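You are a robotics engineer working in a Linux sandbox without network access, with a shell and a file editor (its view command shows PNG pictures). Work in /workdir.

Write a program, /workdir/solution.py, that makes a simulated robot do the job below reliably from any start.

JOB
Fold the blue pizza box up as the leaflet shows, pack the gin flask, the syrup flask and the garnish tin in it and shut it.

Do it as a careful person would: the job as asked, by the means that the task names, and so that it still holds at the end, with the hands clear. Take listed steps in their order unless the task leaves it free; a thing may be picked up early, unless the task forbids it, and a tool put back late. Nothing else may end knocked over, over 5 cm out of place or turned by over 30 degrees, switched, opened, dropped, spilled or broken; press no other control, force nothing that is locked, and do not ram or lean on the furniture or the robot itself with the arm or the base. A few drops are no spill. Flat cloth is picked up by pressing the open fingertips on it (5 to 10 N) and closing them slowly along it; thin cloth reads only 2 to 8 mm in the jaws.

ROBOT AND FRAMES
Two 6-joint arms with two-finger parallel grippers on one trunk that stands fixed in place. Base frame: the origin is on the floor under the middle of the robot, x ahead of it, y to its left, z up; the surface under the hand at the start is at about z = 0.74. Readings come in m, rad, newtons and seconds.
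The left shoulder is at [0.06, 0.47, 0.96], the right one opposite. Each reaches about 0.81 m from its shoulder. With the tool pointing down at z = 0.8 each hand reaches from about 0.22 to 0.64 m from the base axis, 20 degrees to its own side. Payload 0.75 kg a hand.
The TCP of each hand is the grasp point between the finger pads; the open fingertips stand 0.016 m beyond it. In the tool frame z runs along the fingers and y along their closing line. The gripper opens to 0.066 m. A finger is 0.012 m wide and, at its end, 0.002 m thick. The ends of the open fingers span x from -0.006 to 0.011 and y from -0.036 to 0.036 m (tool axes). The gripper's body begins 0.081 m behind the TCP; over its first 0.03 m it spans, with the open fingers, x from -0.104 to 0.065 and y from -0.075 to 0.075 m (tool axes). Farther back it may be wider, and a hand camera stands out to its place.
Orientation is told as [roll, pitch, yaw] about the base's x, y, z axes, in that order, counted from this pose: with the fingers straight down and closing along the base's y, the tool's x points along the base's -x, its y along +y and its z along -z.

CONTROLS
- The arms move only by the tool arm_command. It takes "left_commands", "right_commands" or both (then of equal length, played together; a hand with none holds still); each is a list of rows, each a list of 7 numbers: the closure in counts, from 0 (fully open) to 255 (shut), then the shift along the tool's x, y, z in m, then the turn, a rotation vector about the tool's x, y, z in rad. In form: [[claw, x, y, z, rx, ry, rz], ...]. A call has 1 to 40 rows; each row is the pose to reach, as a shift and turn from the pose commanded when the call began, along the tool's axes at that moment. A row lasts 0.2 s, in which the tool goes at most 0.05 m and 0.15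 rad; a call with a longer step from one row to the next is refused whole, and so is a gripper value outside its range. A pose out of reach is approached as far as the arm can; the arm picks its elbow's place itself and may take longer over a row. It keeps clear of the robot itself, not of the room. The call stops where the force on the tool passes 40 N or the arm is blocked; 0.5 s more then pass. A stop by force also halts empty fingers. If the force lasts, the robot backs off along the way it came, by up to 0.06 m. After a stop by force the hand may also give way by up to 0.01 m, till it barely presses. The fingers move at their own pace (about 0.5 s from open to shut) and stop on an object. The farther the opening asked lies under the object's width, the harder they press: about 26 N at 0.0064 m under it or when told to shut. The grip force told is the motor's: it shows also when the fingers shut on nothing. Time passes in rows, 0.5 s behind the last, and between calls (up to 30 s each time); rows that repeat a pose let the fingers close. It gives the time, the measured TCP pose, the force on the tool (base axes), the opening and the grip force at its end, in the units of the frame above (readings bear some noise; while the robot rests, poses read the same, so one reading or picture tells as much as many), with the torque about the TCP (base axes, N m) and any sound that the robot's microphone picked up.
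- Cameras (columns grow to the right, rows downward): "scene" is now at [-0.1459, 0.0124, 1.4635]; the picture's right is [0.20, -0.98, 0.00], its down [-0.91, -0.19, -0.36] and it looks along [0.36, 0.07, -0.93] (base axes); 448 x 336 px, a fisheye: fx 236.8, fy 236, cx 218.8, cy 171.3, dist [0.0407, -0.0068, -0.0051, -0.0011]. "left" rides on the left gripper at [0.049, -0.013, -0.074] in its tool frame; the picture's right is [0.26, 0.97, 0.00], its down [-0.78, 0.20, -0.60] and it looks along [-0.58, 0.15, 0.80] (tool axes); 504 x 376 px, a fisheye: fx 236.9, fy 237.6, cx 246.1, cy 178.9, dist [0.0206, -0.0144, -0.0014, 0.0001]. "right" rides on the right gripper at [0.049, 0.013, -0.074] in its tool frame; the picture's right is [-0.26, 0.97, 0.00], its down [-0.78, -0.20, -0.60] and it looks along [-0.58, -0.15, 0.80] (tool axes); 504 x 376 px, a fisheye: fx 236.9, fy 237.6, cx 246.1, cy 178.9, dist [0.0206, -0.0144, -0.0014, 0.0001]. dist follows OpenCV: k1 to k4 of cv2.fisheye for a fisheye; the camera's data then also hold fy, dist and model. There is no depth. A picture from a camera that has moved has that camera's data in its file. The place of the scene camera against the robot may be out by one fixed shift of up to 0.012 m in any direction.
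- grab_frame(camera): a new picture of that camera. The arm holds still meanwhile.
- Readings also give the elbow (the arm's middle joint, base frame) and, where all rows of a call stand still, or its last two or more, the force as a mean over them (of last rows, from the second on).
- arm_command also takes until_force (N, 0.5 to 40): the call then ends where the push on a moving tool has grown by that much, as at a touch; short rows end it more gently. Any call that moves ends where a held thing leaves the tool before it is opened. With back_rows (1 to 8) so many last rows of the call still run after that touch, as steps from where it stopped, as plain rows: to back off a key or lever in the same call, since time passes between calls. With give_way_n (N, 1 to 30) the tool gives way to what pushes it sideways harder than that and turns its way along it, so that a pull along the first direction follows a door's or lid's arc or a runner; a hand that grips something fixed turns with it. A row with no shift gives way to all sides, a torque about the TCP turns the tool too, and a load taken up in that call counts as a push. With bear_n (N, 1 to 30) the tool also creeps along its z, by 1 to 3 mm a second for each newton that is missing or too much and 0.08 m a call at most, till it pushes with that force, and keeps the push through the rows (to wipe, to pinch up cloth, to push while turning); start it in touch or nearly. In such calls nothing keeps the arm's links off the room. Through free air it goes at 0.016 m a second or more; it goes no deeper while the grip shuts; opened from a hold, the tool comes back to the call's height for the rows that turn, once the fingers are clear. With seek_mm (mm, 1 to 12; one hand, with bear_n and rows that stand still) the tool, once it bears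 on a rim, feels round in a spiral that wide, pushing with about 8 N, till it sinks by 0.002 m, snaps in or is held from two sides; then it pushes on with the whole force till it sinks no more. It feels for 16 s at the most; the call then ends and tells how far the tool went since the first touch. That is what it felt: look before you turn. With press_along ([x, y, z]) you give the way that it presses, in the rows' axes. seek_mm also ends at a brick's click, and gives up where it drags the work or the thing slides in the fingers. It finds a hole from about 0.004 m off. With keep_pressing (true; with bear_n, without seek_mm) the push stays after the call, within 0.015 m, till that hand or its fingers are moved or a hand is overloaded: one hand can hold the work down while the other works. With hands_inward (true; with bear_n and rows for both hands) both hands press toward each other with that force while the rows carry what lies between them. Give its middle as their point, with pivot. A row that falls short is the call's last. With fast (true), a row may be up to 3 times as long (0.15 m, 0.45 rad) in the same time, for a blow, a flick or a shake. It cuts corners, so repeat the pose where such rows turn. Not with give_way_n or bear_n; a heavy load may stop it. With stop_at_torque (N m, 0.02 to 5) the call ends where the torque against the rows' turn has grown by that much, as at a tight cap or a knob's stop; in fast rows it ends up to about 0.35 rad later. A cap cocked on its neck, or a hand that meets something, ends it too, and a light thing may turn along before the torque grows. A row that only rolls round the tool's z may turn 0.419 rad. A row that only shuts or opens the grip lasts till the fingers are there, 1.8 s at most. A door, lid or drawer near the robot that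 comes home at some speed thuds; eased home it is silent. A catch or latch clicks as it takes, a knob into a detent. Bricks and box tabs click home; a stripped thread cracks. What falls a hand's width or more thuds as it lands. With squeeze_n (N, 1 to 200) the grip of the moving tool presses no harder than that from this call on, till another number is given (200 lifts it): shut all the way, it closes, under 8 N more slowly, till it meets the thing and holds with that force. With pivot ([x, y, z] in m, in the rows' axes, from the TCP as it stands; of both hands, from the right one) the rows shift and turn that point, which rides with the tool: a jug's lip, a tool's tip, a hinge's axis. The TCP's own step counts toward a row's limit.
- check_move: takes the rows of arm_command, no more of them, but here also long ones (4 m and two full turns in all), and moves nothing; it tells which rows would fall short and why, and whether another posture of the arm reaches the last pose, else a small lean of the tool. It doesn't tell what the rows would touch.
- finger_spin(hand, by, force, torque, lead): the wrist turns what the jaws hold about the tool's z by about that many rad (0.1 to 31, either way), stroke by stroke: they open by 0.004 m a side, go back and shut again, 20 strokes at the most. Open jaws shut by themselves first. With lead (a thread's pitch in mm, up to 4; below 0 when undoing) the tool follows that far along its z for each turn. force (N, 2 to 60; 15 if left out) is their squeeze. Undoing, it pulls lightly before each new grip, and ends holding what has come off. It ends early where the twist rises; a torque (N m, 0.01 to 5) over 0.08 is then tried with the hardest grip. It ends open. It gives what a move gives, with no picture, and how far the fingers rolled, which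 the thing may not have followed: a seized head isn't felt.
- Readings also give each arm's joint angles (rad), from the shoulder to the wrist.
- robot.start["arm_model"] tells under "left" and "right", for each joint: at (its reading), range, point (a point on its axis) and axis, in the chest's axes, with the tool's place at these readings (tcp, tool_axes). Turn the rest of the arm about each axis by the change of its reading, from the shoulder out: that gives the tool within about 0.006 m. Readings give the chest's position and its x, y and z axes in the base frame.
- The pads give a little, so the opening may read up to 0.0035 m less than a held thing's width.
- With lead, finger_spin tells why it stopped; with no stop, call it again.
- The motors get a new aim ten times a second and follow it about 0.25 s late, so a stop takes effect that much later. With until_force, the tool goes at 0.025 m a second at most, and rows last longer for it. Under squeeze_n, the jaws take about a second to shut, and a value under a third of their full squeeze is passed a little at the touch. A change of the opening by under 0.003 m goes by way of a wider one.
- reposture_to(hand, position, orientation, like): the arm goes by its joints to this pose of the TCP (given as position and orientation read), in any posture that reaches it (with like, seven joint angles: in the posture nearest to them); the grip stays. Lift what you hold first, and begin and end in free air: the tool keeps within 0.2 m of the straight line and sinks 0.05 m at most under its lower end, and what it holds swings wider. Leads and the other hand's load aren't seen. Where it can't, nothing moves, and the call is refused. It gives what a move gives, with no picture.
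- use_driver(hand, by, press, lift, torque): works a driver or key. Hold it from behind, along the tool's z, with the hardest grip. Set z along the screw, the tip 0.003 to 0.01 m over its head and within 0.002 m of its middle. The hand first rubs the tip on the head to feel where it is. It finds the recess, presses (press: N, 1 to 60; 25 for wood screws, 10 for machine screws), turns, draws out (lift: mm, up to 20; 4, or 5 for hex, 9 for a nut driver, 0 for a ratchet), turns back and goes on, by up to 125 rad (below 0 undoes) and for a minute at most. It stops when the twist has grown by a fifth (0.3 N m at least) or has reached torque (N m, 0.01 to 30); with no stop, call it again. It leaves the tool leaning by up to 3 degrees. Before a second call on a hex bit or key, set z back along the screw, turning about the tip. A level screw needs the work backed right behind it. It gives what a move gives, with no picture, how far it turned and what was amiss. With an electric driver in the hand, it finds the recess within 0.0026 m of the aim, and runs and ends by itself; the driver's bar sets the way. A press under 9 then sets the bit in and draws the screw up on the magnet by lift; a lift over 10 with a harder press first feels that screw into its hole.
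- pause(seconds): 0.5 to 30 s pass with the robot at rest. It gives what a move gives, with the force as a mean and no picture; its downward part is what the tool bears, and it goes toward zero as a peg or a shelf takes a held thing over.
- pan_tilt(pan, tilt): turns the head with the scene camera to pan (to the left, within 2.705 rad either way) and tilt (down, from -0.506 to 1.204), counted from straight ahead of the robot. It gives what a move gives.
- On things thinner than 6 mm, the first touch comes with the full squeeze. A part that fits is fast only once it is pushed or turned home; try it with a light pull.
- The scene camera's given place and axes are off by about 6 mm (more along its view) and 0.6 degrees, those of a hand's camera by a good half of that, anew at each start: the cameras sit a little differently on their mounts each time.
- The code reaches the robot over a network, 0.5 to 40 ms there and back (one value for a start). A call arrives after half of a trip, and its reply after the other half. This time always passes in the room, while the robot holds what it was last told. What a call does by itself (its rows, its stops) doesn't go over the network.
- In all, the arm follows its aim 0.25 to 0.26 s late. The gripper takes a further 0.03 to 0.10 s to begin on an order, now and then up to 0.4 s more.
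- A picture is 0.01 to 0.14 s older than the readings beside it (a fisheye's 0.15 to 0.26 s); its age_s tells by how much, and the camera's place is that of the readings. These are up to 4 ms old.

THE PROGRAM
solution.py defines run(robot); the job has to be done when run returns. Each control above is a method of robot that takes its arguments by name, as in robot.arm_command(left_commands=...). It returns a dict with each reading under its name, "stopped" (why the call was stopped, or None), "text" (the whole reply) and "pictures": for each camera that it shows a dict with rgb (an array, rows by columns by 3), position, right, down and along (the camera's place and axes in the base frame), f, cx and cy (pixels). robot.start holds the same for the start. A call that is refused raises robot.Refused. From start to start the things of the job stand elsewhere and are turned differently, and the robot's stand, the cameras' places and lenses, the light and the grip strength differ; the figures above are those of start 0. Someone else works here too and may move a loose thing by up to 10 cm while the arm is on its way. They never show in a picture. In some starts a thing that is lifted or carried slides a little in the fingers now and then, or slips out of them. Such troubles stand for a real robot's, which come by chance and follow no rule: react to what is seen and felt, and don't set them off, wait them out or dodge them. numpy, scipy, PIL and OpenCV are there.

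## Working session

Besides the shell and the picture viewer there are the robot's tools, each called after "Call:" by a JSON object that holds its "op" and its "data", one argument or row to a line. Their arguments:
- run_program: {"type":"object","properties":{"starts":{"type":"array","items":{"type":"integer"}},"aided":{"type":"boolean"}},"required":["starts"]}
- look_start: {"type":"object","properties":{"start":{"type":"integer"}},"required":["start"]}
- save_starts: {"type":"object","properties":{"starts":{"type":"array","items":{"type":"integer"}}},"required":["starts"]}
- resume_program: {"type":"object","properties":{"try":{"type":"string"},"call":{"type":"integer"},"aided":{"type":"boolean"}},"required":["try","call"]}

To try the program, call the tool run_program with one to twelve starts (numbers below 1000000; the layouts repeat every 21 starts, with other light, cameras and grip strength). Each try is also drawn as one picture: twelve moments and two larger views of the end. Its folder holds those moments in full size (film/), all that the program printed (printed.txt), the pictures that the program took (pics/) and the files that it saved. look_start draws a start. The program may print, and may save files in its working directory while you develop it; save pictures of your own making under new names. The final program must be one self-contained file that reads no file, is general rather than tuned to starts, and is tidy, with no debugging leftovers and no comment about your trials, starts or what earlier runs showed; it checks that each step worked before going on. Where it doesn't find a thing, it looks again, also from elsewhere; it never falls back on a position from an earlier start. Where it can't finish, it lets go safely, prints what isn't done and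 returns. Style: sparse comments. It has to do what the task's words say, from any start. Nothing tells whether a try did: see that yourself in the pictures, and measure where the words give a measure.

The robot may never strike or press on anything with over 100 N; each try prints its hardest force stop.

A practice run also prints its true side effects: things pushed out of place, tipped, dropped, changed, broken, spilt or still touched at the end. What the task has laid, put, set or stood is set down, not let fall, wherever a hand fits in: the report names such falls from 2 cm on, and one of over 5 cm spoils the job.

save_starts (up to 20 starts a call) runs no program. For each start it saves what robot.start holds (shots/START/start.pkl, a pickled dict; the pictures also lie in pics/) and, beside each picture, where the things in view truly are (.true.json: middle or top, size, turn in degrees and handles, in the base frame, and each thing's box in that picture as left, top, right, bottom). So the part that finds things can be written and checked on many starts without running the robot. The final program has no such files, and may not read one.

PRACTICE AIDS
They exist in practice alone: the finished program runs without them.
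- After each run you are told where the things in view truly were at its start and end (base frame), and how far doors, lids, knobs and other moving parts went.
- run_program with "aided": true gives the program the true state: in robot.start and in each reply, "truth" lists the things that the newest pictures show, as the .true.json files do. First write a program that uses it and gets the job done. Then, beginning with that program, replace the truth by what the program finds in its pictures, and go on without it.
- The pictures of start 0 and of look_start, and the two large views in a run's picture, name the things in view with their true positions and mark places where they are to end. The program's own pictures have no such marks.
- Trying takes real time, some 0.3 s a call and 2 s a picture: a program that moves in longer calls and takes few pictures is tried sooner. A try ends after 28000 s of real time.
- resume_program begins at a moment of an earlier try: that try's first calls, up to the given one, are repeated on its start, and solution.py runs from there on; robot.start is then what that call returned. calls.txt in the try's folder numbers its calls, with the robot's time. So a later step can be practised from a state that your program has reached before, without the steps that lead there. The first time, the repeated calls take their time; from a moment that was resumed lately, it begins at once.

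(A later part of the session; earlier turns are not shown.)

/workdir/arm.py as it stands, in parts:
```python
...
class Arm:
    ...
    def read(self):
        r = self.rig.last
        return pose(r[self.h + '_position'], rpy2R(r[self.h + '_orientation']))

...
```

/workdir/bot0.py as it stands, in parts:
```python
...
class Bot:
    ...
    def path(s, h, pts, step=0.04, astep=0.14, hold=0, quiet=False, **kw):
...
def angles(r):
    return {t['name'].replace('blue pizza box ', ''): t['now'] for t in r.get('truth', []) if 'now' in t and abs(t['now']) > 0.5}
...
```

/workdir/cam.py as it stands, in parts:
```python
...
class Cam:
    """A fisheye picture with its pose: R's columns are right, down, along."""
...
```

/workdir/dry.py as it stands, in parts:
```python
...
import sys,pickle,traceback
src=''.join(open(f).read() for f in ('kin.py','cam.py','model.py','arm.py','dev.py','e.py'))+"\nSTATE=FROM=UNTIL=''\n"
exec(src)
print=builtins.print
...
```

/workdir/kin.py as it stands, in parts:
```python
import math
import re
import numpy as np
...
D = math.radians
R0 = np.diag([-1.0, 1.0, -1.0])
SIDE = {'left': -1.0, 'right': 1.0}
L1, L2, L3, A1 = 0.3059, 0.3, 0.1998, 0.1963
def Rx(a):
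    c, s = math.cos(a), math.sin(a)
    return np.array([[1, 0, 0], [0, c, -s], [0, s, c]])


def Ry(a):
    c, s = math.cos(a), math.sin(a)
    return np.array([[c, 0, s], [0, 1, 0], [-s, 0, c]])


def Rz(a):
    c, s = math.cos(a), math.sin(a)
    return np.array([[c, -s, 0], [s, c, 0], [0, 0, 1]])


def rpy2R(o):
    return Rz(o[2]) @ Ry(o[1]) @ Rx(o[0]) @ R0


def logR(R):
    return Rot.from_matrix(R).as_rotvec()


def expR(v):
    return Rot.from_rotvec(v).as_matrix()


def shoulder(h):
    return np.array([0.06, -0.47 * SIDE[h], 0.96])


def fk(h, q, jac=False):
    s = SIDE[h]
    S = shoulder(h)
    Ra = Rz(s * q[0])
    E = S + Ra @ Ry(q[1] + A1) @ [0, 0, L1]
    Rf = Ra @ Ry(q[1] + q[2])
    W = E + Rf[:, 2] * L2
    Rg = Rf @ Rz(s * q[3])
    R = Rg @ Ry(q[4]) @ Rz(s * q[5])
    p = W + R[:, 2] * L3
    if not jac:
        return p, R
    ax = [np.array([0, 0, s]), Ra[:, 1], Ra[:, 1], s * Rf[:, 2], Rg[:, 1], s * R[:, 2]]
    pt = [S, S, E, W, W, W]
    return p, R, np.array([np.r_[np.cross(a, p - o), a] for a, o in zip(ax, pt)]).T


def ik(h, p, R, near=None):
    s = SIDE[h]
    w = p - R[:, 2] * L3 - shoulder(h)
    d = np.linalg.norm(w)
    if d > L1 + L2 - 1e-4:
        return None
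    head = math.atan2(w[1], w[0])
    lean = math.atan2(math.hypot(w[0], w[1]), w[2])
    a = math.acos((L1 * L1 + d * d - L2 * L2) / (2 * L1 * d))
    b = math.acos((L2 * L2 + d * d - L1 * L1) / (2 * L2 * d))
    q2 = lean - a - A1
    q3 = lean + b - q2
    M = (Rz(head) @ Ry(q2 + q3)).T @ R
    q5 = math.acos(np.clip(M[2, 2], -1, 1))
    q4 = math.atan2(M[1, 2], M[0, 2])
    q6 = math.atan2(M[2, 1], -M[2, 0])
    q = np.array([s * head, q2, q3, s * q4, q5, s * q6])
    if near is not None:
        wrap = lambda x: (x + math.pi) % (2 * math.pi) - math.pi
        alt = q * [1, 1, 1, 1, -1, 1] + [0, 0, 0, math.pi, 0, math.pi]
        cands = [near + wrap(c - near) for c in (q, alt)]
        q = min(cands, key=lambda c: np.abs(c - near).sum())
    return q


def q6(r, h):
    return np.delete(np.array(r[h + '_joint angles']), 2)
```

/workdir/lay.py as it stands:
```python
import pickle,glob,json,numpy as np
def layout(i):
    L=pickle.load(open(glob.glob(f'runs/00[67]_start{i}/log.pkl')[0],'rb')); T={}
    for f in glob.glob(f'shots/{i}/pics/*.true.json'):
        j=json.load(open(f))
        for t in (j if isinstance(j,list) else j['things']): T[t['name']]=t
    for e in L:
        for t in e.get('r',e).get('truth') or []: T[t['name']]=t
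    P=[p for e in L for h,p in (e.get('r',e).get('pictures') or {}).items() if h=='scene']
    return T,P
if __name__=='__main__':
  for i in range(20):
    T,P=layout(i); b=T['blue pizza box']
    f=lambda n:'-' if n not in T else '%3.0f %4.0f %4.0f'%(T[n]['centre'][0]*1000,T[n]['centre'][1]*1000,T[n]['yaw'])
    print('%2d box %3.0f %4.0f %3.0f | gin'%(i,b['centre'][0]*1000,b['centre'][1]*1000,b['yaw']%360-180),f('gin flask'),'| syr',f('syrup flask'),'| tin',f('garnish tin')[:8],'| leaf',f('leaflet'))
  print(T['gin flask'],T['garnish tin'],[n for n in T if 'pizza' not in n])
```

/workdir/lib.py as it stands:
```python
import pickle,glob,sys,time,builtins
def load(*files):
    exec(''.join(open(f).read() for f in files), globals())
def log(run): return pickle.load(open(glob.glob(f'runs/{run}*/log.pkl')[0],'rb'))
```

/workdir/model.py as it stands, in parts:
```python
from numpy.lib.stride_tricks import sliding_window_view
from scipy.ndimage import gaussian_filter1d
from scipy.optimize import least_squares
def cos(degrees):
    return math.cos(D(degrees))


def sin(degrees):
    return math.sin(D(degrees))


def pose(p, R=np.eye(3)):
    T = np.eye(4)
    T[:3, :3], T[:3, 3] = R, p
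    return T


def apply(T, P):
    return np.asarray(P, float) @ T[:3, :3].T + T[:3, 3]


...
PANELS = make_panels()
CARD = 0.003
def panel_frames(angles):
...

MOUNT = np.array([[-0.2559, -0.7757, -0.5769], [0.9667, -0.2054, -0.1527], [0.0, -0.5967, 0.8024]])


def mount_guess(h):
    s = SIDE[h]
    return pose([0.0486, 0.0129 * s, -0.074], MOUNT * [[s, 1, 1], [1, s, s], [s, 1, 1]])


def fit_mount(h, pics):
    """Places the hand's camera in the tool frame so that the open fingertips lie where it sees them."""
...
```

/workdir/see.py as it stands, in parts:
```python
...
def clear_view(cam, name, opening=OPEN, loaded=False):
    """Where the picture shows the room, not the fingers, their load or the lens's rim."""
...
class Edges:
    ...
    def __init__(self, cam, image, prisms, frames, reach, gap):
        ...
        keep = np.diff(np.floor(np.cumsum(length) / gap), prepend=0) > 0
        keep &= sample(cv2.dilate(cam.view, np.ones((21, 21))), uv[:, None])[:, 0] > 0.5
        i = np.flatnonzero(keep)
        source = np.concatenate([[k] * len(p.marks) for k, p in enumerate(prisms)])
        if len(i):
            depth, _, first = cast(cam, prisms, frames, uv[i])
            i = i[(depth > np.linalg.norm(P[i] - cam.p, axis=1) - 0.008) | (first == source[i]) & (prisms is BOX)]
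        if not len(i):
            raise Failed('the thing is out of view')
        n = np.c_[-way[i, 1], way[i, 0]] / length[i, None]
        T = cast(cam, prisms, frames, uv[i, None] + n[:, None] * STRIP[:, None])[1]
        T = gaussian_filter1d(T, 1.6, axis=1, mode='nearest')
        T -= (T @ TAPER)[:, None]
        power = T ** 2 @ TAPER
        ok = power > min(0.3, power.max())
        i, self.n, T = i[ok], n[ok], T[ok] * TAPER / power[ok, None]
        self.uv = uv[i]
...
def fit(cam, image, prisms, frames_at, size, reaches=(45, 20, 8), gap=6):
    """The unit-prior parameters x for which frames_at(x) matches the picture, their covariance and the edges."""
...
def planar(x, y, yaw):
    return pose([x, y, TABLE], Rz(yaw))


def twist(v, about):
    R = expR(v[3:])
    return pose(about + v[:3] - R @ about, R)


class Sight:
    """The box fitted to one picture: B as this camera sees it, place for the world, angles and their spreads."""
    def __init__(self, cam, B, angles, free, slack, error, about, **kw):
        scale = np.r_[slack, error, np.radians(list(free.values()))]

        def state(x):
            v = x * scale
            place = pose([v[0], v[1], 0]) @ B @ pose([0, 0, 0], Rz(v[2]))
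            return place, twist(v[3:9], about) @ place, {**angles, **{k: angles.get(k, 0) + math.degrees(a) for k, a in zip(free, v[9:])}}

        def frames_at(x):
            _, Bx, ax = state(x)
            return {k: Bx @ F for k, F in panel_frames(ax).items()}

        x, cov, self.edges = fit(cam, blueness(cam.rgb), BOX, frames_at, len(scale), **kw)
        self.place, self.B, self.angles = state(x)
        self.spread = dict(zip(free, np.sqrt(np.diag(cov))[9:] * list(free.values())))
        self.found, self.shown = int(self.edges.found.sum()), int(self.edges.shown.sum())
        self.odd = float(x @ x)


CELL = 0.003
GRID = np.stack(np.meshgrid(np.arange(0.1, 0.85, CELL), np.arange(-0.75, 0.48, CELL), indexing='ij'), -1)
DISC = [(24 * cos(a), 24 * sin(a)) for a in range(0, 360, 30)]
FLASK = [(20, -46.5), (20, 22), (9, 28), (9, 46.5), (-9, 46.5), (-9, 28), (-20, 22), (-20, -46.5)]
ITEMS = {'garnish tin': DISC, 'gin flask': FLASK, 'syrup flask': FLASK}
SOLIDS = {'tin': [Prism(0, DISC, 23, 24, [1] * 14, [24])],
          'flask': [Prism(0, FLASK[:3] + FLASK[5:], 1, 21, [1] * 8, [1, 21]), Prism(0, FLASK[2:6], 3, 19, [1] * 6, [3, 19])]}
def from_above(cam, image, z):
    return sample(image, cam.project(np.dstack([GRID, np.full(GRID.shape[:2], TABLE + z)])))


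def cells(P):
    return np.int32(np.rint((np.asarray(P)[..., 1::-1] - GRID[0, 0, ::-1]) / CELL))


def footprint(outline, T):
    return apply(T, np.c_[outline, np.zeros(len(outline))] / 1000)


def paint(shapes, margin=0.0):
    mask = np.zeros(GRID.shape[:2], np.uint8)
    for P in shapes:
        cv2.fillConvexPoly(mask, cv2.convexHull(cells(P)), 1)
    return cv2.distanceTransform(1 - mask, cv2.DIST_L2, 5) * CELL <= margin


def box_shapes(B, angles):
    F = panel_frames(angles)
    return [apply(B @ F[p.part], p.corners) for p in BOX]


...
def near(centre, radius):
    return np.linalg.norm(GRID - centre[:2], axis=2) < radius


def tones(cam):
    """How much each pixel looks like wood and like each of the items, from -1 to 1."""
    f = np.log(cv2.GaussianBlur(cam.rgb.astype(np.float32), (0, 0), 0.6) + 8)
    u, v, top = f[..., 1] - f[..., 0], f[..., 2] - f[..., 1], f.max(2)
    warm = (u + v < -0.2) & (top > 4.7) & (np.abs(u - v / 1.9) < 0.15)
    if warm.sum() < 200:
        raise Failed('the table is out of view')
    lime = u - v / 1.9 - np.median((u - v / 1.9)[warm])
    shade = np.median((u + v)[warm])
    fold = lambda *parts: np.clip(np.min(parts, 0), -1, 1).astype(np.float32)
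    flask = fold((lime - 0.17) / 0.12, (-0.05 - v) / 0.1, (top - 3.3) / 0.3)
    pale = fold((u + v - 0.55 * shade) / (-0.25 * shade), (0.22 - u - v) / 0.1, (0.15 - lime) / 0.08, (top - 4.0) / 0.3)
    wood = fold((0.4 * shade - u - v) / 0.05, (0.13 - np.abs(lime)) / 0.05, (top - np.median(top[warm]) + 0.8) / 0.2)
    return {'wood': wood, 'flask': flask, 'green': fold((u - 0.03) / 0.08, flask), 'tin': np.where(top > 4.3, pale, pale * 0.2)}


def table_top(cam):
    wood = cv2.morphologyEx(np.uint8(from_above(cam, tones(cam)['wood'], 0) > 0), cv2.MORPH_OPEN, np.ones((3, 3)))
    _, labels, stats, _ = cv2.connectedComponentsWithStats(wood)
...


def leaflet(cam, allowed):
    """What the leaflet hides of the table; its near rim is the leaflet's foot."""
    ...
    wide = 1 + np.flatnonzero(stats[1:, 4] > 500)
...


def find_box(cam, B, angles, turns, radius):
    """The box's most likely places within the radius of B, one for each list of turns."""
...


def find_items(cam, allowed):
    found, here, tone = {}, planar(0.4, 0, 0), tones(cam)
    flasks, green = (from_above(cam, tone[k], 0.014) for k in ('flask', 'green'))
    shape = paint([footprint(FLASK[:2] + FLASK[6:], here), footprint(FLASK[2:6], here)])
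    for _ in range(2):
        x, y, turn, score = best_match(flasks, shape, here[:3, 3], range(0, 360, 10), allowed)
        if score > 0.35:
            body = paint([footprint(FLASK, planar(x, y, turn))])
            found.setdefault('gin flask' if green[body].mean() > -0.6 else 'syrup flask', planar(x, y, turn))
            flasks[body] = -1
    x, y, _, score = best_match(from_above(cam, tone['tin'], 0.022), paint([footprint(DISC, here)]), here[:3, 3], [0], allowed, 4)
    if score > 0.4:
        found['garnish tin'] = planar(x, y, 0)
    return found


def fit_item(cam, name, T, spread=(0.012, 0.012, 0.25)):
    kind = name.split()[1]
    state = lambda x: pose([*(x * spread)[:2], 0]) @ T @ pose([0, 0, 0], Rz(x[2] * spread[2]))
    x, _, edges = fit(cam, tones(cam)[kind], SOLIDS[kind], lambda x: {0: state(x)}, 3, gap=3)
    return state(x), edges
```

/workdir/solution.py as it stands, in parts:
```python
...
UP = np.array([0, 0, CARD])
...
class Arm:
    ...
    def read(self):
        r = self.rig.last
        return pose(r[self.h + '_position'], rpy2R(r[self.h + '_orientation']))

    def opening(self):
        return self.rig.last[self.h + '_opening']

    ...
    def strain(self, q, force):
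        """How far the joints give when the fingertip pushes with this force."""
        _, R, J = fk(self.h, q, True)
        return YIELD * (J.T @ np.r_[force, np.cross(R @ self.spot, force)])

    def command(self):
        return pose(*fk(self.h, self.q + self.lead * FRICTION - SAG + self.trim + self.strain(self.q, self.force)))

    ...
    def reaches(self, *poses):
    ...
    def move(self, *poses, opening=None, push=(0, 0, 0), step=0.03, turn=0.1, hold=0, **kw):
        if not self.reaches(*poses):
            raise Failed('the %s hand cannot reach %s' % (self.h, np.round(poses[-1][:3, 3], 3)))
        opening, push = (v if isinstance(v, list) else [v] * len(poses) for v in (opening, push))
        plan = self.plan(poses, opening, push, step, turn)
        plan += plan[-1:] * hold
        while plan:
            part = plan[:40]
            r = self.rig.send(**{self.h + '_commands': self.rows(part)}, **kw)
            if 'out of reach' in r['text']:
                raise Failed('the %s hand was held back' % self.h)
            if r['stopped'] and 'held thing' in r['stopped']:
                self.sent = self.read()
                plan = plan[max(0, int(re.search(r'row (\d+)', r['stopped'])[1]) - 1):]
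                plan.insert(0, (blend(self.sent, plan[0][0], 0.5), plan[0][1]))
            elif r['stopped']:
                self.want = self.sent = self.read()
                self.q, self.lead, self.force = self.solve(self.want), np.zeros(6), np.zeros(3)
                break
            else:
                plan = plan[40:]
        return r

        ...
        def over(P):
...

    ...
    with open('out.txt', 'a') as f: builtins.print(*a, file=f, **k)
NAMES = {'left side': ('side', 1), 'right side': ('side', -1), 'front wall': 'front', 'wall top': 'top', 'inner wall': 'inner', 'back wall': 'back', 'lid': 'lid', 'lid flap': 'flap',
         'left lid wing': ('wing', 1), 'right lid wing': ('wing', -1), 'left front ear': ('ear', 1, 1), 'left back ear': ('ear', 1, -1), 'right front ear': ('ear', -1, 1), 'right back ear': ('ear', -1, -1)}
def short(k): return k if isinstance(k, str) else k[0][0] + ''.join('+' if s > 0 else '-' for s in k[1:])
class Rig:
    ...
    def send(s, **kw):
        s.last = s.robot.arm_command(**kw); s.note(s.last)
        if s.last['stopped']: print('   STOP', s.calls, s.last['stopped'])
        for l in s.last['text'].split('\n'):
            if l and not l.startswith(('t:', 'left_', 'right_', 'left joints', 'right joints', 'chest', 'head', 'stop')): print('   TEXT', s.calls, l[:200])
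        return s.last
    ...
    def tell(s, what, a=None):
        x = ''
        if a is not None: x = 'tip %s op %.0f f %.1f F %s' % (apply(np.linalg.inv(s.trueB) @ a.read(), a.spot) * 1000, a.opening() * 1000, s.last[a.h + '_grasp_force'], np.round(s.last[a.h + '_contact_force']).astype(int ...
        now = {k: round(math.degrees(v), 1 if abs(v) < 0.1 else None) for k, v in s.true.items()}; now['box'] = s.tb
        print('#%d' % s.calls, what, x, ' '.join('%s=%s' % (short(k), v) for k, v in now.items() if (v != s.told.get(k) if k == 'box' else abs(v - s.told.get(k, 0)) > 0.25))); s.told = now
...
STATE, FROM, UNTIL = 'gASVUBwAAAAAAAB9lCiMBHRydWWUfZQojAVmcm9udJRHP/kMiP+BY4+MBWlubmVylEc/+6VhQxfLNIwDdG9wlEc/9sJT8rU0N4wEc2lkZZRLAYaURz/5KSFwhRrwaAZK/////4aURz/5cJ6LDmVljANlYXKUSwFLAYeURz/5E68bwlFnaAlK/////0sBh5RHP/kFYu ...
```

View /workdir/v/a.png

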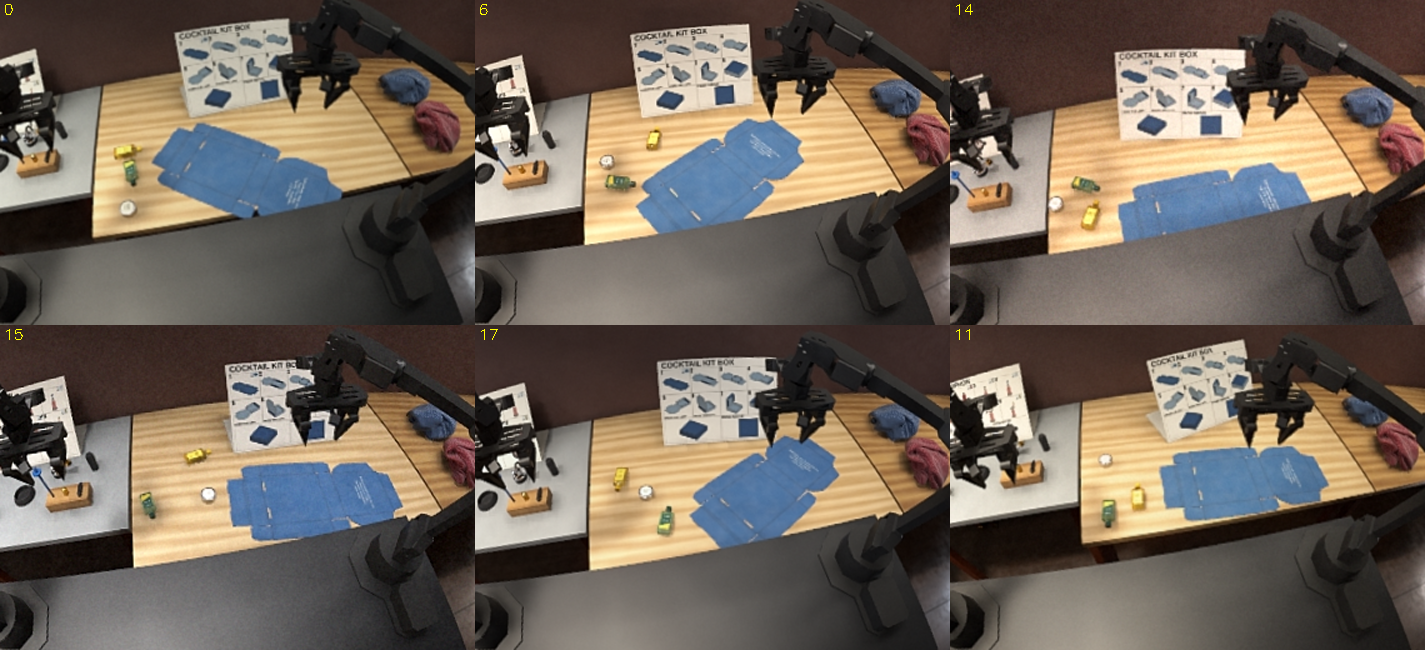

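```bash
cd /workdir && df -h . | tail -1 && du -sh runs && mkdir -p old && mv an?.py ba.py bot0.py e030.py e_main.py geo?.py lib0.py tips*.py tips2.pkl fit5.pkl fit9.pkl ortho*.py sv.py x.py mk.sh ov.py crop.py e.py dev.py dry.py mk.py model_old.py old/ 2>/dev/null; cp arm.py see.py old/
python3 - <<'E'
import re
s=open('model.py').read()
i=s.index("MOUNT = np.array")
s=s[:i]+'''MOUNT = np.array([[-0.2559, -0.7757, -0.5769], [0.9667, -0.2054, -0.1527], [0.0, -0.5967, 0.8024]])
TIP = [(8.6, 33, 16), (-1.6, 33, 16), (1.95, 8.9, -14.0), (-3.2, 0.0, -16.0)]
'''+s[s.index("\n\ndef mount_guess"):s.index("\n\nTIP = [")]
open('model.py','w').write(s)
E
tail -5 model.py
python3 - <<'E'
import sys; sys.path.insert(0,'/workdir')
import lib; lib.load('kin.py','cam.py','model.py','arm.py','see.py'); from lib import *
np.set_printoptions(precision=1,suppress=True,linewidth=200)
for i in range(0,20):
    s=pickle.load(open(f'shots/{i}/start.pkl','rb')); L=pickle.load(open(glob.glob(f'runs/00[67]_start{i}/log.pkl')[0],'rb'))
    out=[]
    for h in SIDE:
        t=time.time(); M,n=fit_mount(h,[s['pictures'][h]]); P=[s['pictures'][h]]+[p for e in L for k,p in (e.get('r',e).get('pictures') or {}).items() if k==h]
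        M2,n2=fit_mount(h,P); out+=[h[0],n,(M-mount_guess(h))[:3,3]*1000,len(P),n2,(M2-M)[:3,3]*1000]
    print(i,*out,'%.1f'%(time.time()-t))
E
```

```text
/dev/vda        252G  2.5G   79G   3% /
1013M	runs
    U = uv + n * (s[i] - 0.25 + 0.5 * np.clip((hi[:, None] - prof) / (hi - lo + 1e-6)[:, None], 0, 1).sum(1))[:, None]
    ok = hi - lo > 25
    fit = least_squares(lambda x: np.r_[((cam.project(P - x) - U) * n).sum(1)[ok], x / 0.01], x, loss='cauchy', f_scale=0.6, x_scale=0.001)
    M[:3, 3] += fit.x
    return M, int((np.abs(fit.fun[:-3]) < 1).sum())
0 l 60 [ 1.6  0.9 -1.7] 3 60 [ 0. -0.  0.] r 59 [-1.7  2.9  5. ] 3 58 [ 0.  0. -0.] 0.1
1 l 55 [ 0.7 -2.8 -1.5] 3 57 [0.  0.  0.1] r 59 [-2.5  1.5  0.4] 3 59 [-0.  0.  0.] 0.1
2 l 46 [ 3.8 -0.3 -3.6] 3 54 [-0.1 -0.1  0.5] r 58 [-1.1  1.3 -0.8] 3 58 [ 0.  0. -0.] 0.1
3 l 57 [-2.1 -1.8 -1.1] 3 57 [-0.  0.  0.] r 59 [ 1.2  1.3 -0.7] 3 58 [-0.  0.  0.] 0.1
4 l 50 [ 0.3 -3.6 -7.5] 3 58 [-0.5 -0.2  1.8] r 60 [ 0.8  1.  -1.9] 3 60 [-0.  -0.   0.1] 0.1
5 l 60 [0.4 2.9 2.2] 3 60 [0. 0. 0.] r 60 [ 1.   0.6 -1.1] 3 60 [0. 0. 0.] 0.1
6 l 60 [-1.8  2.5  1.2] 3 60 [-0. -0.  0.] r 57 [ 0.7 -0.4  1.7] 3 58 [-0.1  0.1  0.2] 0.1
7 l 55 [-1.7  2.   0.2] 3 59 [-0.2 -0.1  0.7] r 59 [-3.5  1.7  1. ] 3 59 [0.  0.1 0. ] 0.1
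8 l 57 [ 5.1  1.1 -0.6] 3 57 [-0. -0. -0.] r 60 [-3.8 -0.3  4.4] 3 54 [ 0.  0. -0.] 0.1
9 l 59 [ 4.7  1.3 -4. ] 3 60 [ 0. -0. -0.] r 60 [-7.6 -4.1  5.5] 3 60 [-0.   0.   0.1] 0.1
10 l 58 [ 4.3 -3.1 -1.9] 3 57 [ 0. -0. -0.] r 60 [-2.7 -1.6  0.8] 3 60 [-0.   0.   0.1] 0.1
11 l 56 [ 0.8 -2.6 -3.8] 3 57 [-0. -0.  0.] r 58 [0.7 0.4 4.2] 3 58 [ 0. -0.  0.] 0.1
12 l 53 [-2.7  1.4 -2.5] 3 58 [ 0.  -0.1 -0.2] r 57 [-2.   0.4  1.3] 3 57 [-0.   0.   0.2] 0.1
13 l 57 [ 3.  -3.6 -5.2] 3 57 [-0.1  0.2  0.3] r 56 [ 1.2  1.2 -1.7] 3 56 [-0.  -0.   0.2] 0.1
14 l 60 [ 1.   0.  -5.2] 3 60 [-0.   0.   0.1] r 60 [-2.4 -1.  -3.2] 3 60 [-0. -0. -0.] 0.1
15 l 55 [ 5.8 -1.1 -1.8] 3 58 [ 0.1  0.  -0.1] r 59 [-0.7  2.6 -3.3] 3 58 [ 0.   0.  -0.1] 0.1
16 l 59 [ 1.3 -1.9  1.4] 3 59 [-0.  0.  0.] r 60 [ 0.  -0.1 -3.3] 3 60 [-0.   0.   0.2] 0.1
17 l 56 [ 2.9  0.1 -2.6] 3 58 [ 0.  0. -0.] r 59 [-0.3 -2.8 -2.5] 3 60 [-0.  -0.   0.1] 0.1
18 l 48 [-7.5  1.8  4.7] 3 51 [ 0.1 -0.1  1.1] r 58 [ 1.1 -0.1  3.3] 3 58 [-0. -0.  0.] 0.1
19 l 56 [2.3 3.3 1. ] 3 60 [ 0.  -0.  -0.1] r 60 [ 0.4  1.8 -9.7] 3 59 [-0. -0.  0.] 0.1
```

```bash
cd /workdir && cat > arm.py <<'E'


TABLE = 0.74
OPEN = 0.066
FRICTION = np.array([3, 20, 9, 5, 5, 5]) / 1000
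SAG = np.array([0, 14, -2, 0, 12, 0]) / 1000
YIELD = np.array([5.5, 3.5, 2.3, 10, 8, 40]) / 1000
LOW = np.array([-3.0, -1.75, 0.25, -3.0, -1.8, -3.0])
HIGH = np.array([3.0, 1.18, 3.0, 3.0, 2.15, 3.0])


class Failed(Exception):
    pass


def blend(A, B, k):
    return pose(A[:3, 3] + (B[:3, 3] - A[:3, 3]) * k, A[:3, :3] @ expR(logR(A[:3, :3].T @ B[:3, :3]) * k))


def apart(A, B):
    return np.linalg.norm(A[:3, 3] - B[:3, 3]), np.linalg.norm(logR(A[:3, :3].T @ B[:3, :3]))


def up(dz):
    return pose([0, 0, dz])


def claw(opening):
    return int(round(255 * (1 - np.clip(opening / OPEN, 0, 1))))


def hand(tip, R, y=0.0):
    """The TCP pose that puts a fingertip, y mm along the closing line, at tip (mm)."""
    return pose(np.array(tip) / 1000 - R @ [0.0035, y / 1000, 0.016], R)


def aim(heading, roll=0, pitch=0):
    """Fingers down, closing along the heading; roll leans the hand along that line, pitch across it."""
    return Rz(D(heading - 90)) @ R0 @ Rx(-D(roll)) @ Ry(-D(pitch))


def axes(y, z):
    y = np.array(y, float) / np.linalg.norm(y)
    z = z - y * (y @ z)
    z /= np.linalg.norm(z)
    return np.c_[np.cross(y, z), y, z]


def effort(h, T):
    q = ik(h, T[:3, 3], T[:3, :3])
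    if q is None or (q < LOW + 0.1).any() or (q > HIGH - 0.1).any() or q[4] < 0.25:
        return math.inf
    d = np.linalg.norm(T[:3, 3] - T[:3, 2] * L3 - shoulder(h))
    return (max(0, d - 0.55) / 0.02) ** 2 + (max(0, 0.3 - d) / 0.05) ** 2 + 0.1 * q[5] ** 2 if d < 0.595 else math.inf


class Arm:
    """One arm: keeps the commanded pose and leads the joints by their friction and sag."""

    def __init__(self, rig, h):
        self.rig, self.h = rig, h
        self.trim = np.zeros(6)
        self.sync()
        self.sent = pose(*fk(h, self.q - SAG / 2))
        self.grip = claw(self.opening())
        self.mount = mount_guess(h)
        self.finger(0)

    def sync(self):
        self.want = self.sent = self.read()
        self.q = ik(self.h, self.want[:3, 3], self.want[:3, :3], q6(self.rig.last, self.h))
        self.lead, self.force = np.zeros(6), np.zeros(3)

    def finger(self, y):
        """Names the fingertip that works next, by its place on the closing line in mm."""
        self.spot = np.array([0.0035, y / 1000, 0.016])

    def read(self):
        r = self.rig.last
        return pose(r[self.h + '_position'], rpy2R(r[self.h + '_orientation']))

    def tip(self, frame):
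        return apply(np.linalg.inv(frame) @ self.read(), self.spot) * 1000

    def opening(self):
        return self.rig.last[self.h + '_opening']

    def squeeze(self):
        return self.rig.last[self.h + '_grasp_force']

    def solve(self, T, near=None):
        q = ik(self.h, T[:3, 3], T[:3, :3], self.q if near is None else near)
        return q if q is not None and (q > LOW).all() and (q < HIGH).all() else None

    def strain(self, q, force):
        """How far the joints give when the fingertip pushes with this force."""
        _, R, J = fk(self.h, q, True)
        return YIELD * (J.T @ np.r_[force, np.cross(R @ self.spot, force)])

    def command(self):
        return pose(*fk(self.h, self.q + self.lead * FRICTION - SAG + self.trim + self.strain(self.q, self.force)))

    def check(self, poses):
        start, q = self.want, self.q
        for T in poses:
            for k in np.linspace(0, 1, 9)[1:]:
                q = self.solve(blend(start, T, k), q)
                if q is None:
                    raise Failed('the %s hand cannot reach %s' % (self.h, np.round(T[:3, 3], 3)))
            start = T

    def plan(self, T, opening, push, step, turn):
        """Commanded poses and claw values along the straight way to T."""
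        out, last, start, F0, F = [], self.command(), self.want, self.force, np.array(push, float)
        d, a = apart(start, T)
        n = max(1, math.ceil(max(d / step, a / turn, np.linalg.norm(F - F0) / 4) - 1e-6))
        self.grip = self.grip if opening is None else claw(opening)
        for k in range(1, n + 1):
            q = ik(self.h, *(lambda P: (P[:3, 3], P[:3, :3]))(blend(start, T, k / n)), self.q)
            self.lead = np.clip(self.lead + (q - self.q) / 0.003 + self.strain(q, (F - F0) / n) / 0.006, -1, 1)
            self.q, self.force = q, F0 + (F - F0) * k / n
            out.append((self.command(), self.grip))
        self.want = T
        return out

    def spaced(self, plan):
        out, last = [], self.sent
        for C, grip in plan:
            d, a = apart(last, C)
            n = max(1, math.ceil(max(d / 0.048, a / 0.145)))
            out += [(blend(last, C, k / n), grip) for k in range(1, n + 1)]
            last = C
        return out

    def rows(self, plan):
        inv = np.linalg.inv(self.sent)
        self.sent = plan[-1][0]
        return [[grip, *map(float, (inv @ C)[:3, 3]), *map(float, logR((inv @ C)[:3, :3]))] for C, grip in plan]

    def move(self, *poses, opening=None, push=(0, 0, 0), step=0.03, turn=0.1, hold=0):
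        self.check(poses)
        opening, push = (v if isinstance(v, list) else [v] * len(poses) for v in (opening, push))
        plan = [row for leg in zip(poses, opening, push) for row in self.plan(*leg, step, turn)]
        play({self: plan + plan[-1:] * hold})

    def go(self, T, opening=None, clear=0.05):
        """Rises, crosses by the joints above all that stands in the way, and comes down to T."""
        H = cv2.dilate(self.rig.heights(), np.ones((9, 9)))
        q1 = ik(self.h, T[:3, 3], T[:3, :3])
        if q1 is None:
            raise Failed('the %s hand cannot reach %s' % (self.h, np.round(T[:3, 3], 3)))
        n = 1 + int(np.abs(q1 - self.q).max() / 0.14)
        way = [pose(*fk(self.h, q)) for q in np.linspace(self.q, q1, 3 * n + 1)]
        least = [P[2, 3] + max(0.02 - clearance(H, P, OPEN), TABLE + clear - apply(P, [0, 0, 0.016])[2]) for P in way]
        way = [up(max(0, z - P[2, 3])) @ P for P, z in zip(way, maximum_filter1d(least, 5))][::3]
        self.move(*way, T, opening=[None] + [opening] * (n + 1), step=0.04, turn=0.14)

    def rise(self, dz=0.03):
        self.move(up(dz) @ self.want, step=0.012)

    def jaws(self, opening, hold=2):
        self.grip = claw(opening)
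        play({self: [(self.sent, self.grip)] * hold})

    def pinch(self, least=0.001, most=0.006):
        self.jaws(0, 4)
        if not least < self.opening() < most:
            raise Failed('the %s hand missed its hold' % self.h)

    def rest(self):
        """Drops the lead: the joints' friction keeps the pose and the push."""
        self.lead = np.zeros(6)
        play({self: [(self.command(), self.grip)]})

    def settle(self, T, tol=0.0015):
        """Goes to T in free air and takes out what the readings show is left."""
        self.move(T, step=0.02)
        for _ in range(3):
            now = self.read()
            d, a = apart(now, T)
            if d < tol and a < 6 * tol:
                break
            q = ik(self.h, now[:3, 3], now[:3, :3], self.q)
            sent = ik(self.h, self.sent[:3, 3], self.sent[:3, :3], q)
            self.trim = np.clip(sent - q + SAG - self.lead * FRICTION, -0.025, 0.025)
            self.want, self.q = now, q
            self.move(T)

    def camera(self, loaded=False):
        self.rig.pause(0.5)
        cam = Cam(self.rig.frame(self.h))
        C = self.read() @ self.mount
        cam.p, cam.R = C[:3, 3], C[:3, :3]
        cam.view = clear_view(cam, self.h, self.opening(), loaded)
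        return cam


def play(plans):
    """Sends the arms' plans in step. A card that only brushes the jaws counts as a lost load: that stop is passed over."""
    while any(plans.values()):
        plans = {a: a.spaced(plan) for a, plan in plans.items()}
        n = max(map(len, plans.values()))
        plans = {a: [plan[k * len(plan) // n] for k in range(n)] for a, plan in plans.items()}
        r = next(iter(plans)).rig.send(**{a.h + '_commands': a.rows(plan[:40]) for a, plan in plans.items()})
        stop, done = r['stopped'] or '', 40
        if 'held thing' in stop:
            done = int(re.search(r'row (\d+)', stop)[1]) - 1
            for a, plan in plans.items():
                a.sent = a.read()
                plan.insert(done, (blend(a.sent, plan[done][0], 0.5), plan[done][1]))
        elif stop or 'out of reach' in r['text']:
            for a in plans:
                a.sync()
            raise Failed(stop or 'an arm was held back')
        plans = {a: plan[done:] for a, plan in plans.items()}


def together(legs, step=0.01):
    """Moves both arms leg by leg in step; legs maps each arm to its poses and its push."""
    plans = {a: [] for a in legs}
    for a, (poses, _) in legs.items():
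        a.check(poses)
    for leg in zip(*(poses for poses, _ in legs.values())):
        parts = [a.plan(T, None, legs[a][1], step, 0.1) for a, T in zip(legs, leg)]
        n = max(map(len, parts))
        for plan, part in zip(plans.values(), parts):
            plan += [part[k * len(part) // n] for k in range(n)]
    play(plans)
E
python3 - <<'E'
s=open('arm.py').read()
s=s.replace("out, last, start, F0, F = [], self.command(), self.want, self.force, np.array(push, float)","out, start, F0, F = [], self.want, self.force, np.array(push, float)")
s=s.replace("q = ik(self.h, *(lambda P: (P[:3, 3], P[:3, :3]))(blend(start, T, k / n)), self.q)","q = ik(self.h, blend(start, T, k / n), self.q)")
import re
s=re.sub(r"ik\((self\.h|h), ([\w.]+)\[:3, 3\], \2\[:3, :3\]",r"ik(\1, \2",s)
s=s.replace("pose(*fk(h, self.q - SAG / 2))","fk(h, self.q - SAG / 2)").replace("pose(*fk(self.h, q))","fk(self.h, q)").replace("pose(*fk(self.h, self.q + self.lead * FRICTION - SAG + self.trim + self.strain(self.q, self.force)))","fk(self.h, self.q + self.lead * FRICTION - SAG + self.trim + self.strain(self.q, self.force))")
s=s.replace("_, R, J = fk(self.h, q, True)","R, J = fk(self.h, q, True)")
open('arm.py','w').write(s)
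s=open('kin.py').read()
s=s.replace("        return p, R\n","        return pose(p, R)\n").replace("    return p, R, np.array","    return R, np.array").replace("def ik(h, p, R, near=None):\n    s = SIDE[h]\n    w = p - R","def ik(h, T, near=None):\n    s, R = SIDE[h], T[:3, :3]\n    w = T[:3, 3] - R")
open('kin.py','w').write(s)
s=open('model.py').read()
s=s.replace("import gaussian_filter1d","import gaussian_filter1d, maximum_filter1d")
open('model.py','w').write(s)
s=open('see.py').read()
s=s.replace("        self.odd = float(x @ x)\n","        self.odd = float(x @ x)\n        self.score = 1.5 * self.found - 0.5 * self.shown - self.odd\n")
s=s.replace("""    return {'wood': wood, 'flask': flask, 'green': fold((u - 0.03) / 0.08, flask), 'tin': np.where(top > 4.3, pale, pale * 0.2)}""","""    return {'wood': wood, 'flask': flask, 'green': fold((u - 0.03) / 0.08, flask), 'tin': np.where(top > 4.3, pale, pale * 0.2)}""")
s=s.replace("from_above(cam, tone[k], 0.014)","from_above(cam, tone[k] * cam.view, 0.014)").replace("from_above(cam, tone['tin'], 0.022)","from_above(cam, tone['tin'] * cam.view, 0.022)")
s=s[:s.index("def fit_item")]+'''def fit_item(cam, name, T):
    kind = name.split()[1]
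    state = lambda x: pose([0.005 * x[0], 0.005 * x[1], 0]) @ T @ pose([0, 0, 0], Rz(x[2] * 0.1 * (kind == 'flask')))
    return state(fit(cam, tones(cam)[kind], SOLIDS[kind], lambda x: {0: state(x)}, 3, (20, 8), 3)[0])


def face_points(outline):
    P = np.array(outline, np.float32)
    grid = np.stack(np.meshgrid(*map(np.arange, P.min(0), P.max(0) + 0.1, (2.0, 2.0))), -1).reshape(-1, 2)
    way = np.roll(P, -1, 0) - P
    inside = ((grid[:, None] - P) * (way[:, ::-1] * [-1, 1])).sum(2).min(1) > -1e-3
    return np.c_[grid[inside], np.full(inside.sum(), 3)] / 1000


FACES = {name: face_points(panel[3]) for name, panel in PANELS.items()}
FINGER = np.array([(x, y, 16 - s) for s in (0, 12, 24, 36, 48) for x in (-4 - s / 8, 3.5, 10 + s / 8) for y in (0, 1.5 + 0.31 * s, 3 + 0.62 * s)]) / 1000
BODY = np.array([(x, y, -81) for x in range(-104, 70, 13) for w in [75 if abs(x) < 30 else 30] for y in np.linspace(-w, w, 7)]) / 1000


def box_heights(B, angles):
    F = panel_frames(angles)
    P = np.vstack([apply(B @ F[name], points) for name, points in FACES.items()])
    H = np.zeros(GRID.shape[:2], np.float32)
    np.maximum.at(H, spots(P), np.float32(P[:, 2] - TABLE))
    return H


def spots(P):
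    return tuple(np.clip(cells(P)[:, ::-1], 0, np.array(GRID.shape[:2]) - 1).T)


def clearance(H, T, opening):
    """How far the hand at T stays above the heights H."""
    finger = FINGER + [0, opening / 2, 0]
    P = apply(T, np.vstack([finger, finger * [1, -1, 1], BODY]))
    return (P[:, 2] - TABLE - H[spots(P)]).min()
'''
s=s.replace("FLASK = [(20, -46.5), (20, 22), (9, 28), (9, 46.5), (-9, 46.5), (-9, 28), (-20, 22), (-20, -46.5)]","FLASK = [(19, -46), (19, 22), (9, 28), (9, 46), (-9, 46), (-9, 28), (-19, 22), (-19, -46)]")
open('see.py','w').write('\n\n'+s)
E
cat > core.py <<'E'


FAR, NEAR = ('side', 1), ('side', -1)
PARK = {'left': pose([0.26, 0.27, 1.1], R0), 'right': pose([0.25, -0.42, 1.08], R0)}
VIEWS = [(-0.2, 0.95), (0.3, 1.05), (-0.6, 0.85)]
HAND_ERROR = (0.005, 0.005, 0.004, 0.03, 0.03, 0.03)


def heading(T):
    return math.degrees(math.atan2(T[1, 0], T[0, 0]))


class Job:
    """The robot, and what is known of the room, the box and the items."""

    def __init__(self, robot):
        self.robot, self.last = robot, robot.start
        self.left, self.right = Arm(self, 'left'), Arm(self, 'right')
        self.B = self.table = self.held = self.view = None
        self.angles, self.doubt, self.options = dict.fromkeys(PANELS, 0.0), {}, [{}]
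        self.items, self.shift = {}, np.zeros(3)
        self.room = np.float32(0.11 * (GRID[..., 0] < 0.19))

    def send(self, **rows):
        self.last = self.robot.arm_command(**rows)
        return self.last

    def pause(self, seconds):
        self.last = self.robot.pause(seconds=seconds)

    def frame(self, name):
        return self.robot.grab_frame(camera=name)['pictures'][name]

    def scene(self, view=VIEWS[0]):
        if view != self.view:
            self.last, self.view = self.robot.pan_tilt(pan=view[0], tilt=view[1]), view
            self.pause(0.5)
        cam = Cam(self.frame('scene'))
        cam.p, cam.view = cam.p + self.shift, clear_view(cam, 'scene')
        return cam

    def park(self, *arms):
        for a in arms or (self.left, self.right):
            if apart(a.want, PARK[a.h])[0] > 0.02:
                a.go(PARK[a.h], OPEN)

    def heights(self, without=None):
        H = self.room.copy()
        for option in self.options if self.B is not None else []:
            H = np.maximum(H, box_heights(self.B, {**self.angles, **option}))
        for name, T in self.items.items():
            if name != without:
                H = np.maximum(H, np.float32(0.027 * paint([footprint(ITEMS[name], T)])))
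        return H

    def expect(self, *options, doubt=8):
        """Notes the angles that the coming move may leave, the likeliest first."""
        self.options = list(options)
        self.angles.update(options[0])
        self.doubt.update(dict.fromkeys(options[0], doubt))

    def match(self, cam, places, slack, error, about, share, **kw):
        fits = []
        for B, option in itertools.product(places, self.options):
            with contextlib.suppress(Failed):
                fits.append(Sight(cam, B, {**self.angles, **option}, self.doubt, (slack, slack, 4 * slack), error, about, **kw))
        best = max(fits, key=lambda s: s.score, default=None)
        if best is None or best.found < max(20, share * best.shown) or best.odd > 40:
            return None
        self.B = best.place
        if all(min(best.spread[k] for k in option) < 5 for option in self.options if option):
            self.options = [{}]
        for k in set(self.doubt) - set(self.options[0]):
            self.angles[k], self.doubt[k] = best.angles[k], max(3, best.spread[k])
        return best

    def look(self, a, needed=True, loaded=False):
        """The box's pose as this hand sees it from where it is, which takes out the arm's own error."""
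        cam = a.camera(loaded)
        for slack in (0.005, 0.015):
            best = self.match(cam, [self.B], slack, HAND_ERROR, a.read()[:3, 3], 0.65)
            if best:
                return best.B
        if needed:
            raise Failed('the box is not where it was')
        return self.B

    def watch(self, radius=0.0, view=VIEWS[0]):
        """Fits the box to the head camera's picture, searching within the radius; tells whether it was there."""
        cam, places = self.scene(view), [self.B]
        for option in self.options if radius else []:
            places += find_box(cam, self.B, {**self.angles, **option}, [range(-48, 49, 6)], radius)
        return self.match(cam, places, 0.006, (0,) * 6, self.B[:3, 3], 0.45, gap=3, reaches=(12, 6)) is not None

    def survey(self):
        """With both arms out of the way, finds the box and the items anew."""
        self.park()
        if not any(self.watch(0.16, view) for view in VIEWS):
            raise Failed('the box is not to be seen')
        self.items = {}
        for view in VIEWS:
            self.items = {**find_items(self.scene(view), self.table), **self.items}
            if len(self.items) == len(ITEMS):
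                return
        for x, y in ((0.33, 0.17), (0.45, 0.1)):
            self.left.go(pose([x, y, 0.93], aim(-90, 0, -10)), OPEN)
            self.items = {**find_items(self.left.camera(), self.table), **self.items}
        self.park()

    def let_go(self):
        """Opens both hands and draws them back the way their fingers point."""
        self.held = None
        for a in self.right, self.left:
            with contextlib.suppress(Failed):
                if apart(a.want, PARK[a.h])[0] > 0.02:
                    if a.opening() < 0.025:
                        a.jaws(0.03)
                    a.move(a.want @ up(-0.05 - 0.05 * (a.want[2, 2] > -0.5)), step=0.012)
        self.park()


def find_things(g):
    """Finds the blank from the head, sets the head camera right by a hand's look at it, and maps the table."""
    g.park()
    for a in g.left, g.right:
        a.mount = fit_mount(a.h, [g.robot.start['pictures'][a.h], g.frame(a.h)])
    for view in VIEWS:
        cam = g.scene(view)
        places = find_box(cam, planar(0.42, -0.1, 0), {}, (range(-90, 90, 6), range(90, 270, 6)), 0.35)
        fits = [Sight(cam, B, {}, {}, (0.008, 0.008, 0.05), (0, 0, 0.008, 0, 0, 0), B[:3, 3], gap=3, reaches=(12, 6)) for B in places]
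        g.B = max(fits, key=lambda s: s.score).place
        if max(s.found for s in fits) > 40:
            break
    a, middle = g.right, apply(g.B, [0, -0.06, 0])
    a.go(pose([np.clip(middle[0], 0.32, 0.42), middle[1], TABLE + 0.15], aim(0)), OPEN)
    near_by = g.match(a.camera(), [s.place for s in fits], 0.018, HAND_ERROR, a.read()[:3, 3], 0.65)
    if not near_by:
        raise Failed('the blank is not to be seen')
    g.shift += g.B[:3, 3] - min(fits, key=lambda s: apart(s.place, g.B)[1]).B[:3, 3]
    g.park()
    cam = g.scene()
    top = table_top(cam)
    hidden = leaflet(cam, top & ~paint(box_shapes(g.B, {}), 0.02))
    g.room = np.maximum(g.room, np.float32(np.minimum(0.28, 2.7 * CELL * hidden.cumsum(0))))
    g.table = top & (g.room < 0.001) | top & (GRID[..., 0] < 0.2)
    g.survey()
E
python3 - <<'E'
s=open('kin.py').read()
s=s.replace("import math\n","import contextlib\nimport itertools\nimport math\n")
open('kin.py','w').write(s)
s=open('model.py').read()
s=s.replace("    return M, int((np.abs(fit.fun[:-3]) < 1).sum())","    return M")
open('model.py','w').write(s)
E
cat > fold.py <<'E'


FLAT, NEAR_PLACE, EAR_PLACE, FRONT_PLACE, LID_PLACE = (0.36, -0.14, -5), (0.415, -0.115, -8), (0.36, -0.125, 0), (0.36, -0.108, 3), (0.36, -0.035, 0)


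def station(place):
    return planar(place[0], place[1], D(place[2]))


def is_at(g, place, within=0.015, turned=7):
    d, a = apart(g.B, station(place))
    return d < within and a < D(turned)


def leaning(g, a, x, y, lean):
    v = apply(np.linalg.inv(g.B), shoulder(a.h))[:2] - np.array([x, y]) / 1000
    return aim(math.degrees(math.atan2(v[1], v[0])) + 72, 0, -lean)


def press(g, a, x, y, R, force=20, opening=OPEN):
    a.finger(0)
    a.go(g.B @ hand([x, y, 40], R), OPEN, 0.04)
    B = g.look(a, needed=False)
    a.move(B @ hand([x, y, 20], R), opening=opening)
    a.settle(B @ hand([x, y, 12], R))
    a.move(B @ hand([x, y, 1], R), step=0.004)
    a.move(a.want, push=(0, 0, -force))
    a.rest()


def drag_goal(g):
    d, turn = apart(g.B, station(FLAT))
    return blend(g.B, station(FLAT), min(1, D(45) / max(turn, 1e-6)))


def drag(g):
    """Slides the flat blank to its working place under the pressed fingertips."""
    goal, touches = drag_goal(g), {}
    H = cv2.dilate(g.room, np.ones((9, 9)))
    for a, ys, leans in (g.right, (-40, -120, -180, -240), (0,)), (g.left, (60, 120, 175), (20, 30, 38)):
        def cost(way):
            ends = [B @ hand([*way[:2], 0], way[2]) for B in (g.B, goal)]
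            free = all(clearance(H, up(0.003) @ T, OPEN) > 0 and g.table[spots(apply(T, [[0, 0.04, 0], [0, -0.04, 0]]))].all() for T in ends)
            return sum(effort(a.h, T) for T in ends) - abs(way[1]) / 150 + abs(way[0]) / 200 if free else math.inf

        best = min([(x, y, leaning(g, a, x, y, lean) if lean else aim(0)) for x in (-45, 0, 45) for y in ys for lean in leans], key=cost)
        if cost(best) < math.inf:
            touches[a] = best
    if len(touches) < 2 or apart(g.B, goal)[1] < D(4):
        touches, goal = {g.right: (0, 0, aim(0))}, pose(goal[:3, 3], g.B[:3, :3])
    for a, way in touches.items():
        press(g, a, *way, 9)
    way = [blend(g.B, goal, k / 6) @ np.linalg.inv(g.B) for k in range(1, 7)]
    together({a: ([M @ a.want for M in way], (0, 0, -9)) for a in touches}, 0.006)
    g.B = goal
    for a in touches:
        a.rise()
    g.park()
    g.watch(0.1)


def take_wall(g, y):
    a = g.right
    H = lambda z: hand([91.5 + 24 * cos(g.angles[FAR]), y, z], aim(0))
    a.finger(0)
    a.go(g.B @ H(72), 0.04)
    B = g.look(a)
    a.move(B @ H(24), step=0.01)
    a.pinch()
    return a.want


def slide(g, a, place):
    """Moves the box, held by a wall, to the place; gives that motion."""
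    M = station(place) @ np.linalg.inv(g.B)
    a.move(up(0.003) @ a.want, up(0.003) @ M @ a.want, M @ a.want, step=0.008, turn=0.04)
    g.B = station(place)


def bring(g, place):
    if not is_at(g, place, 0.012, 5):
        g.park(g.left)
        take_wall(g, -50)
        slide(g, g.right, place)
        g.right.jaws(0.03)
        g.right.rise(0.05)


def crack(g, part, place, then):
    """Starts a stiff crease: one hand pins the panel by its hinge while the other tips the base up by the far wall."""
    a, pin = g.right, g.left
    g.park(pin)
    take_wall(g, -50 if part == NEAR else -60)
    slide(g, a, place)
    B, held = g.B, np.linalg.inv(g.B) @ a.want
    if part == NEAR:
        press(g, pin, -106, 20, aim(180, 0, -22), opening=0.004)
        turn, most, rest = lambda t: twist([0, 0, 0, 0, -D(t), 0], [-0.0915, 0, 0]), 42, 18
    else:
        press(g, pin, 0, 111, aim(180, 0, -25), opening=0.004)
        turn, most, rest = lambda t: twist([0, 0, 0, -D(t), 0, 0], [0, 0.0965, 0]), 36, 15
    tip = apply(held, a.spot)
    arc = lambda t: B @ hand(apply(turn(t), tip) * 1000, turn(t / 2 if part == NEAR else t * 0.3)[:3, :3] @ aim(0))
    g.expect({part: rest}, {part: 0}, doubt=5)
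    a.move(*map(arc, range(6, most + 1, 6)), step=0.012)
    g.pause(6)
    a.move(*map(arc, range(most - 6, 17, -6)), step=0.012)
    pin.rise(0.07)
    g.park(pin)
    a.move(*map(arc, (12, 6, 0)), step=0.012)
    g.B = B
    if then != place:
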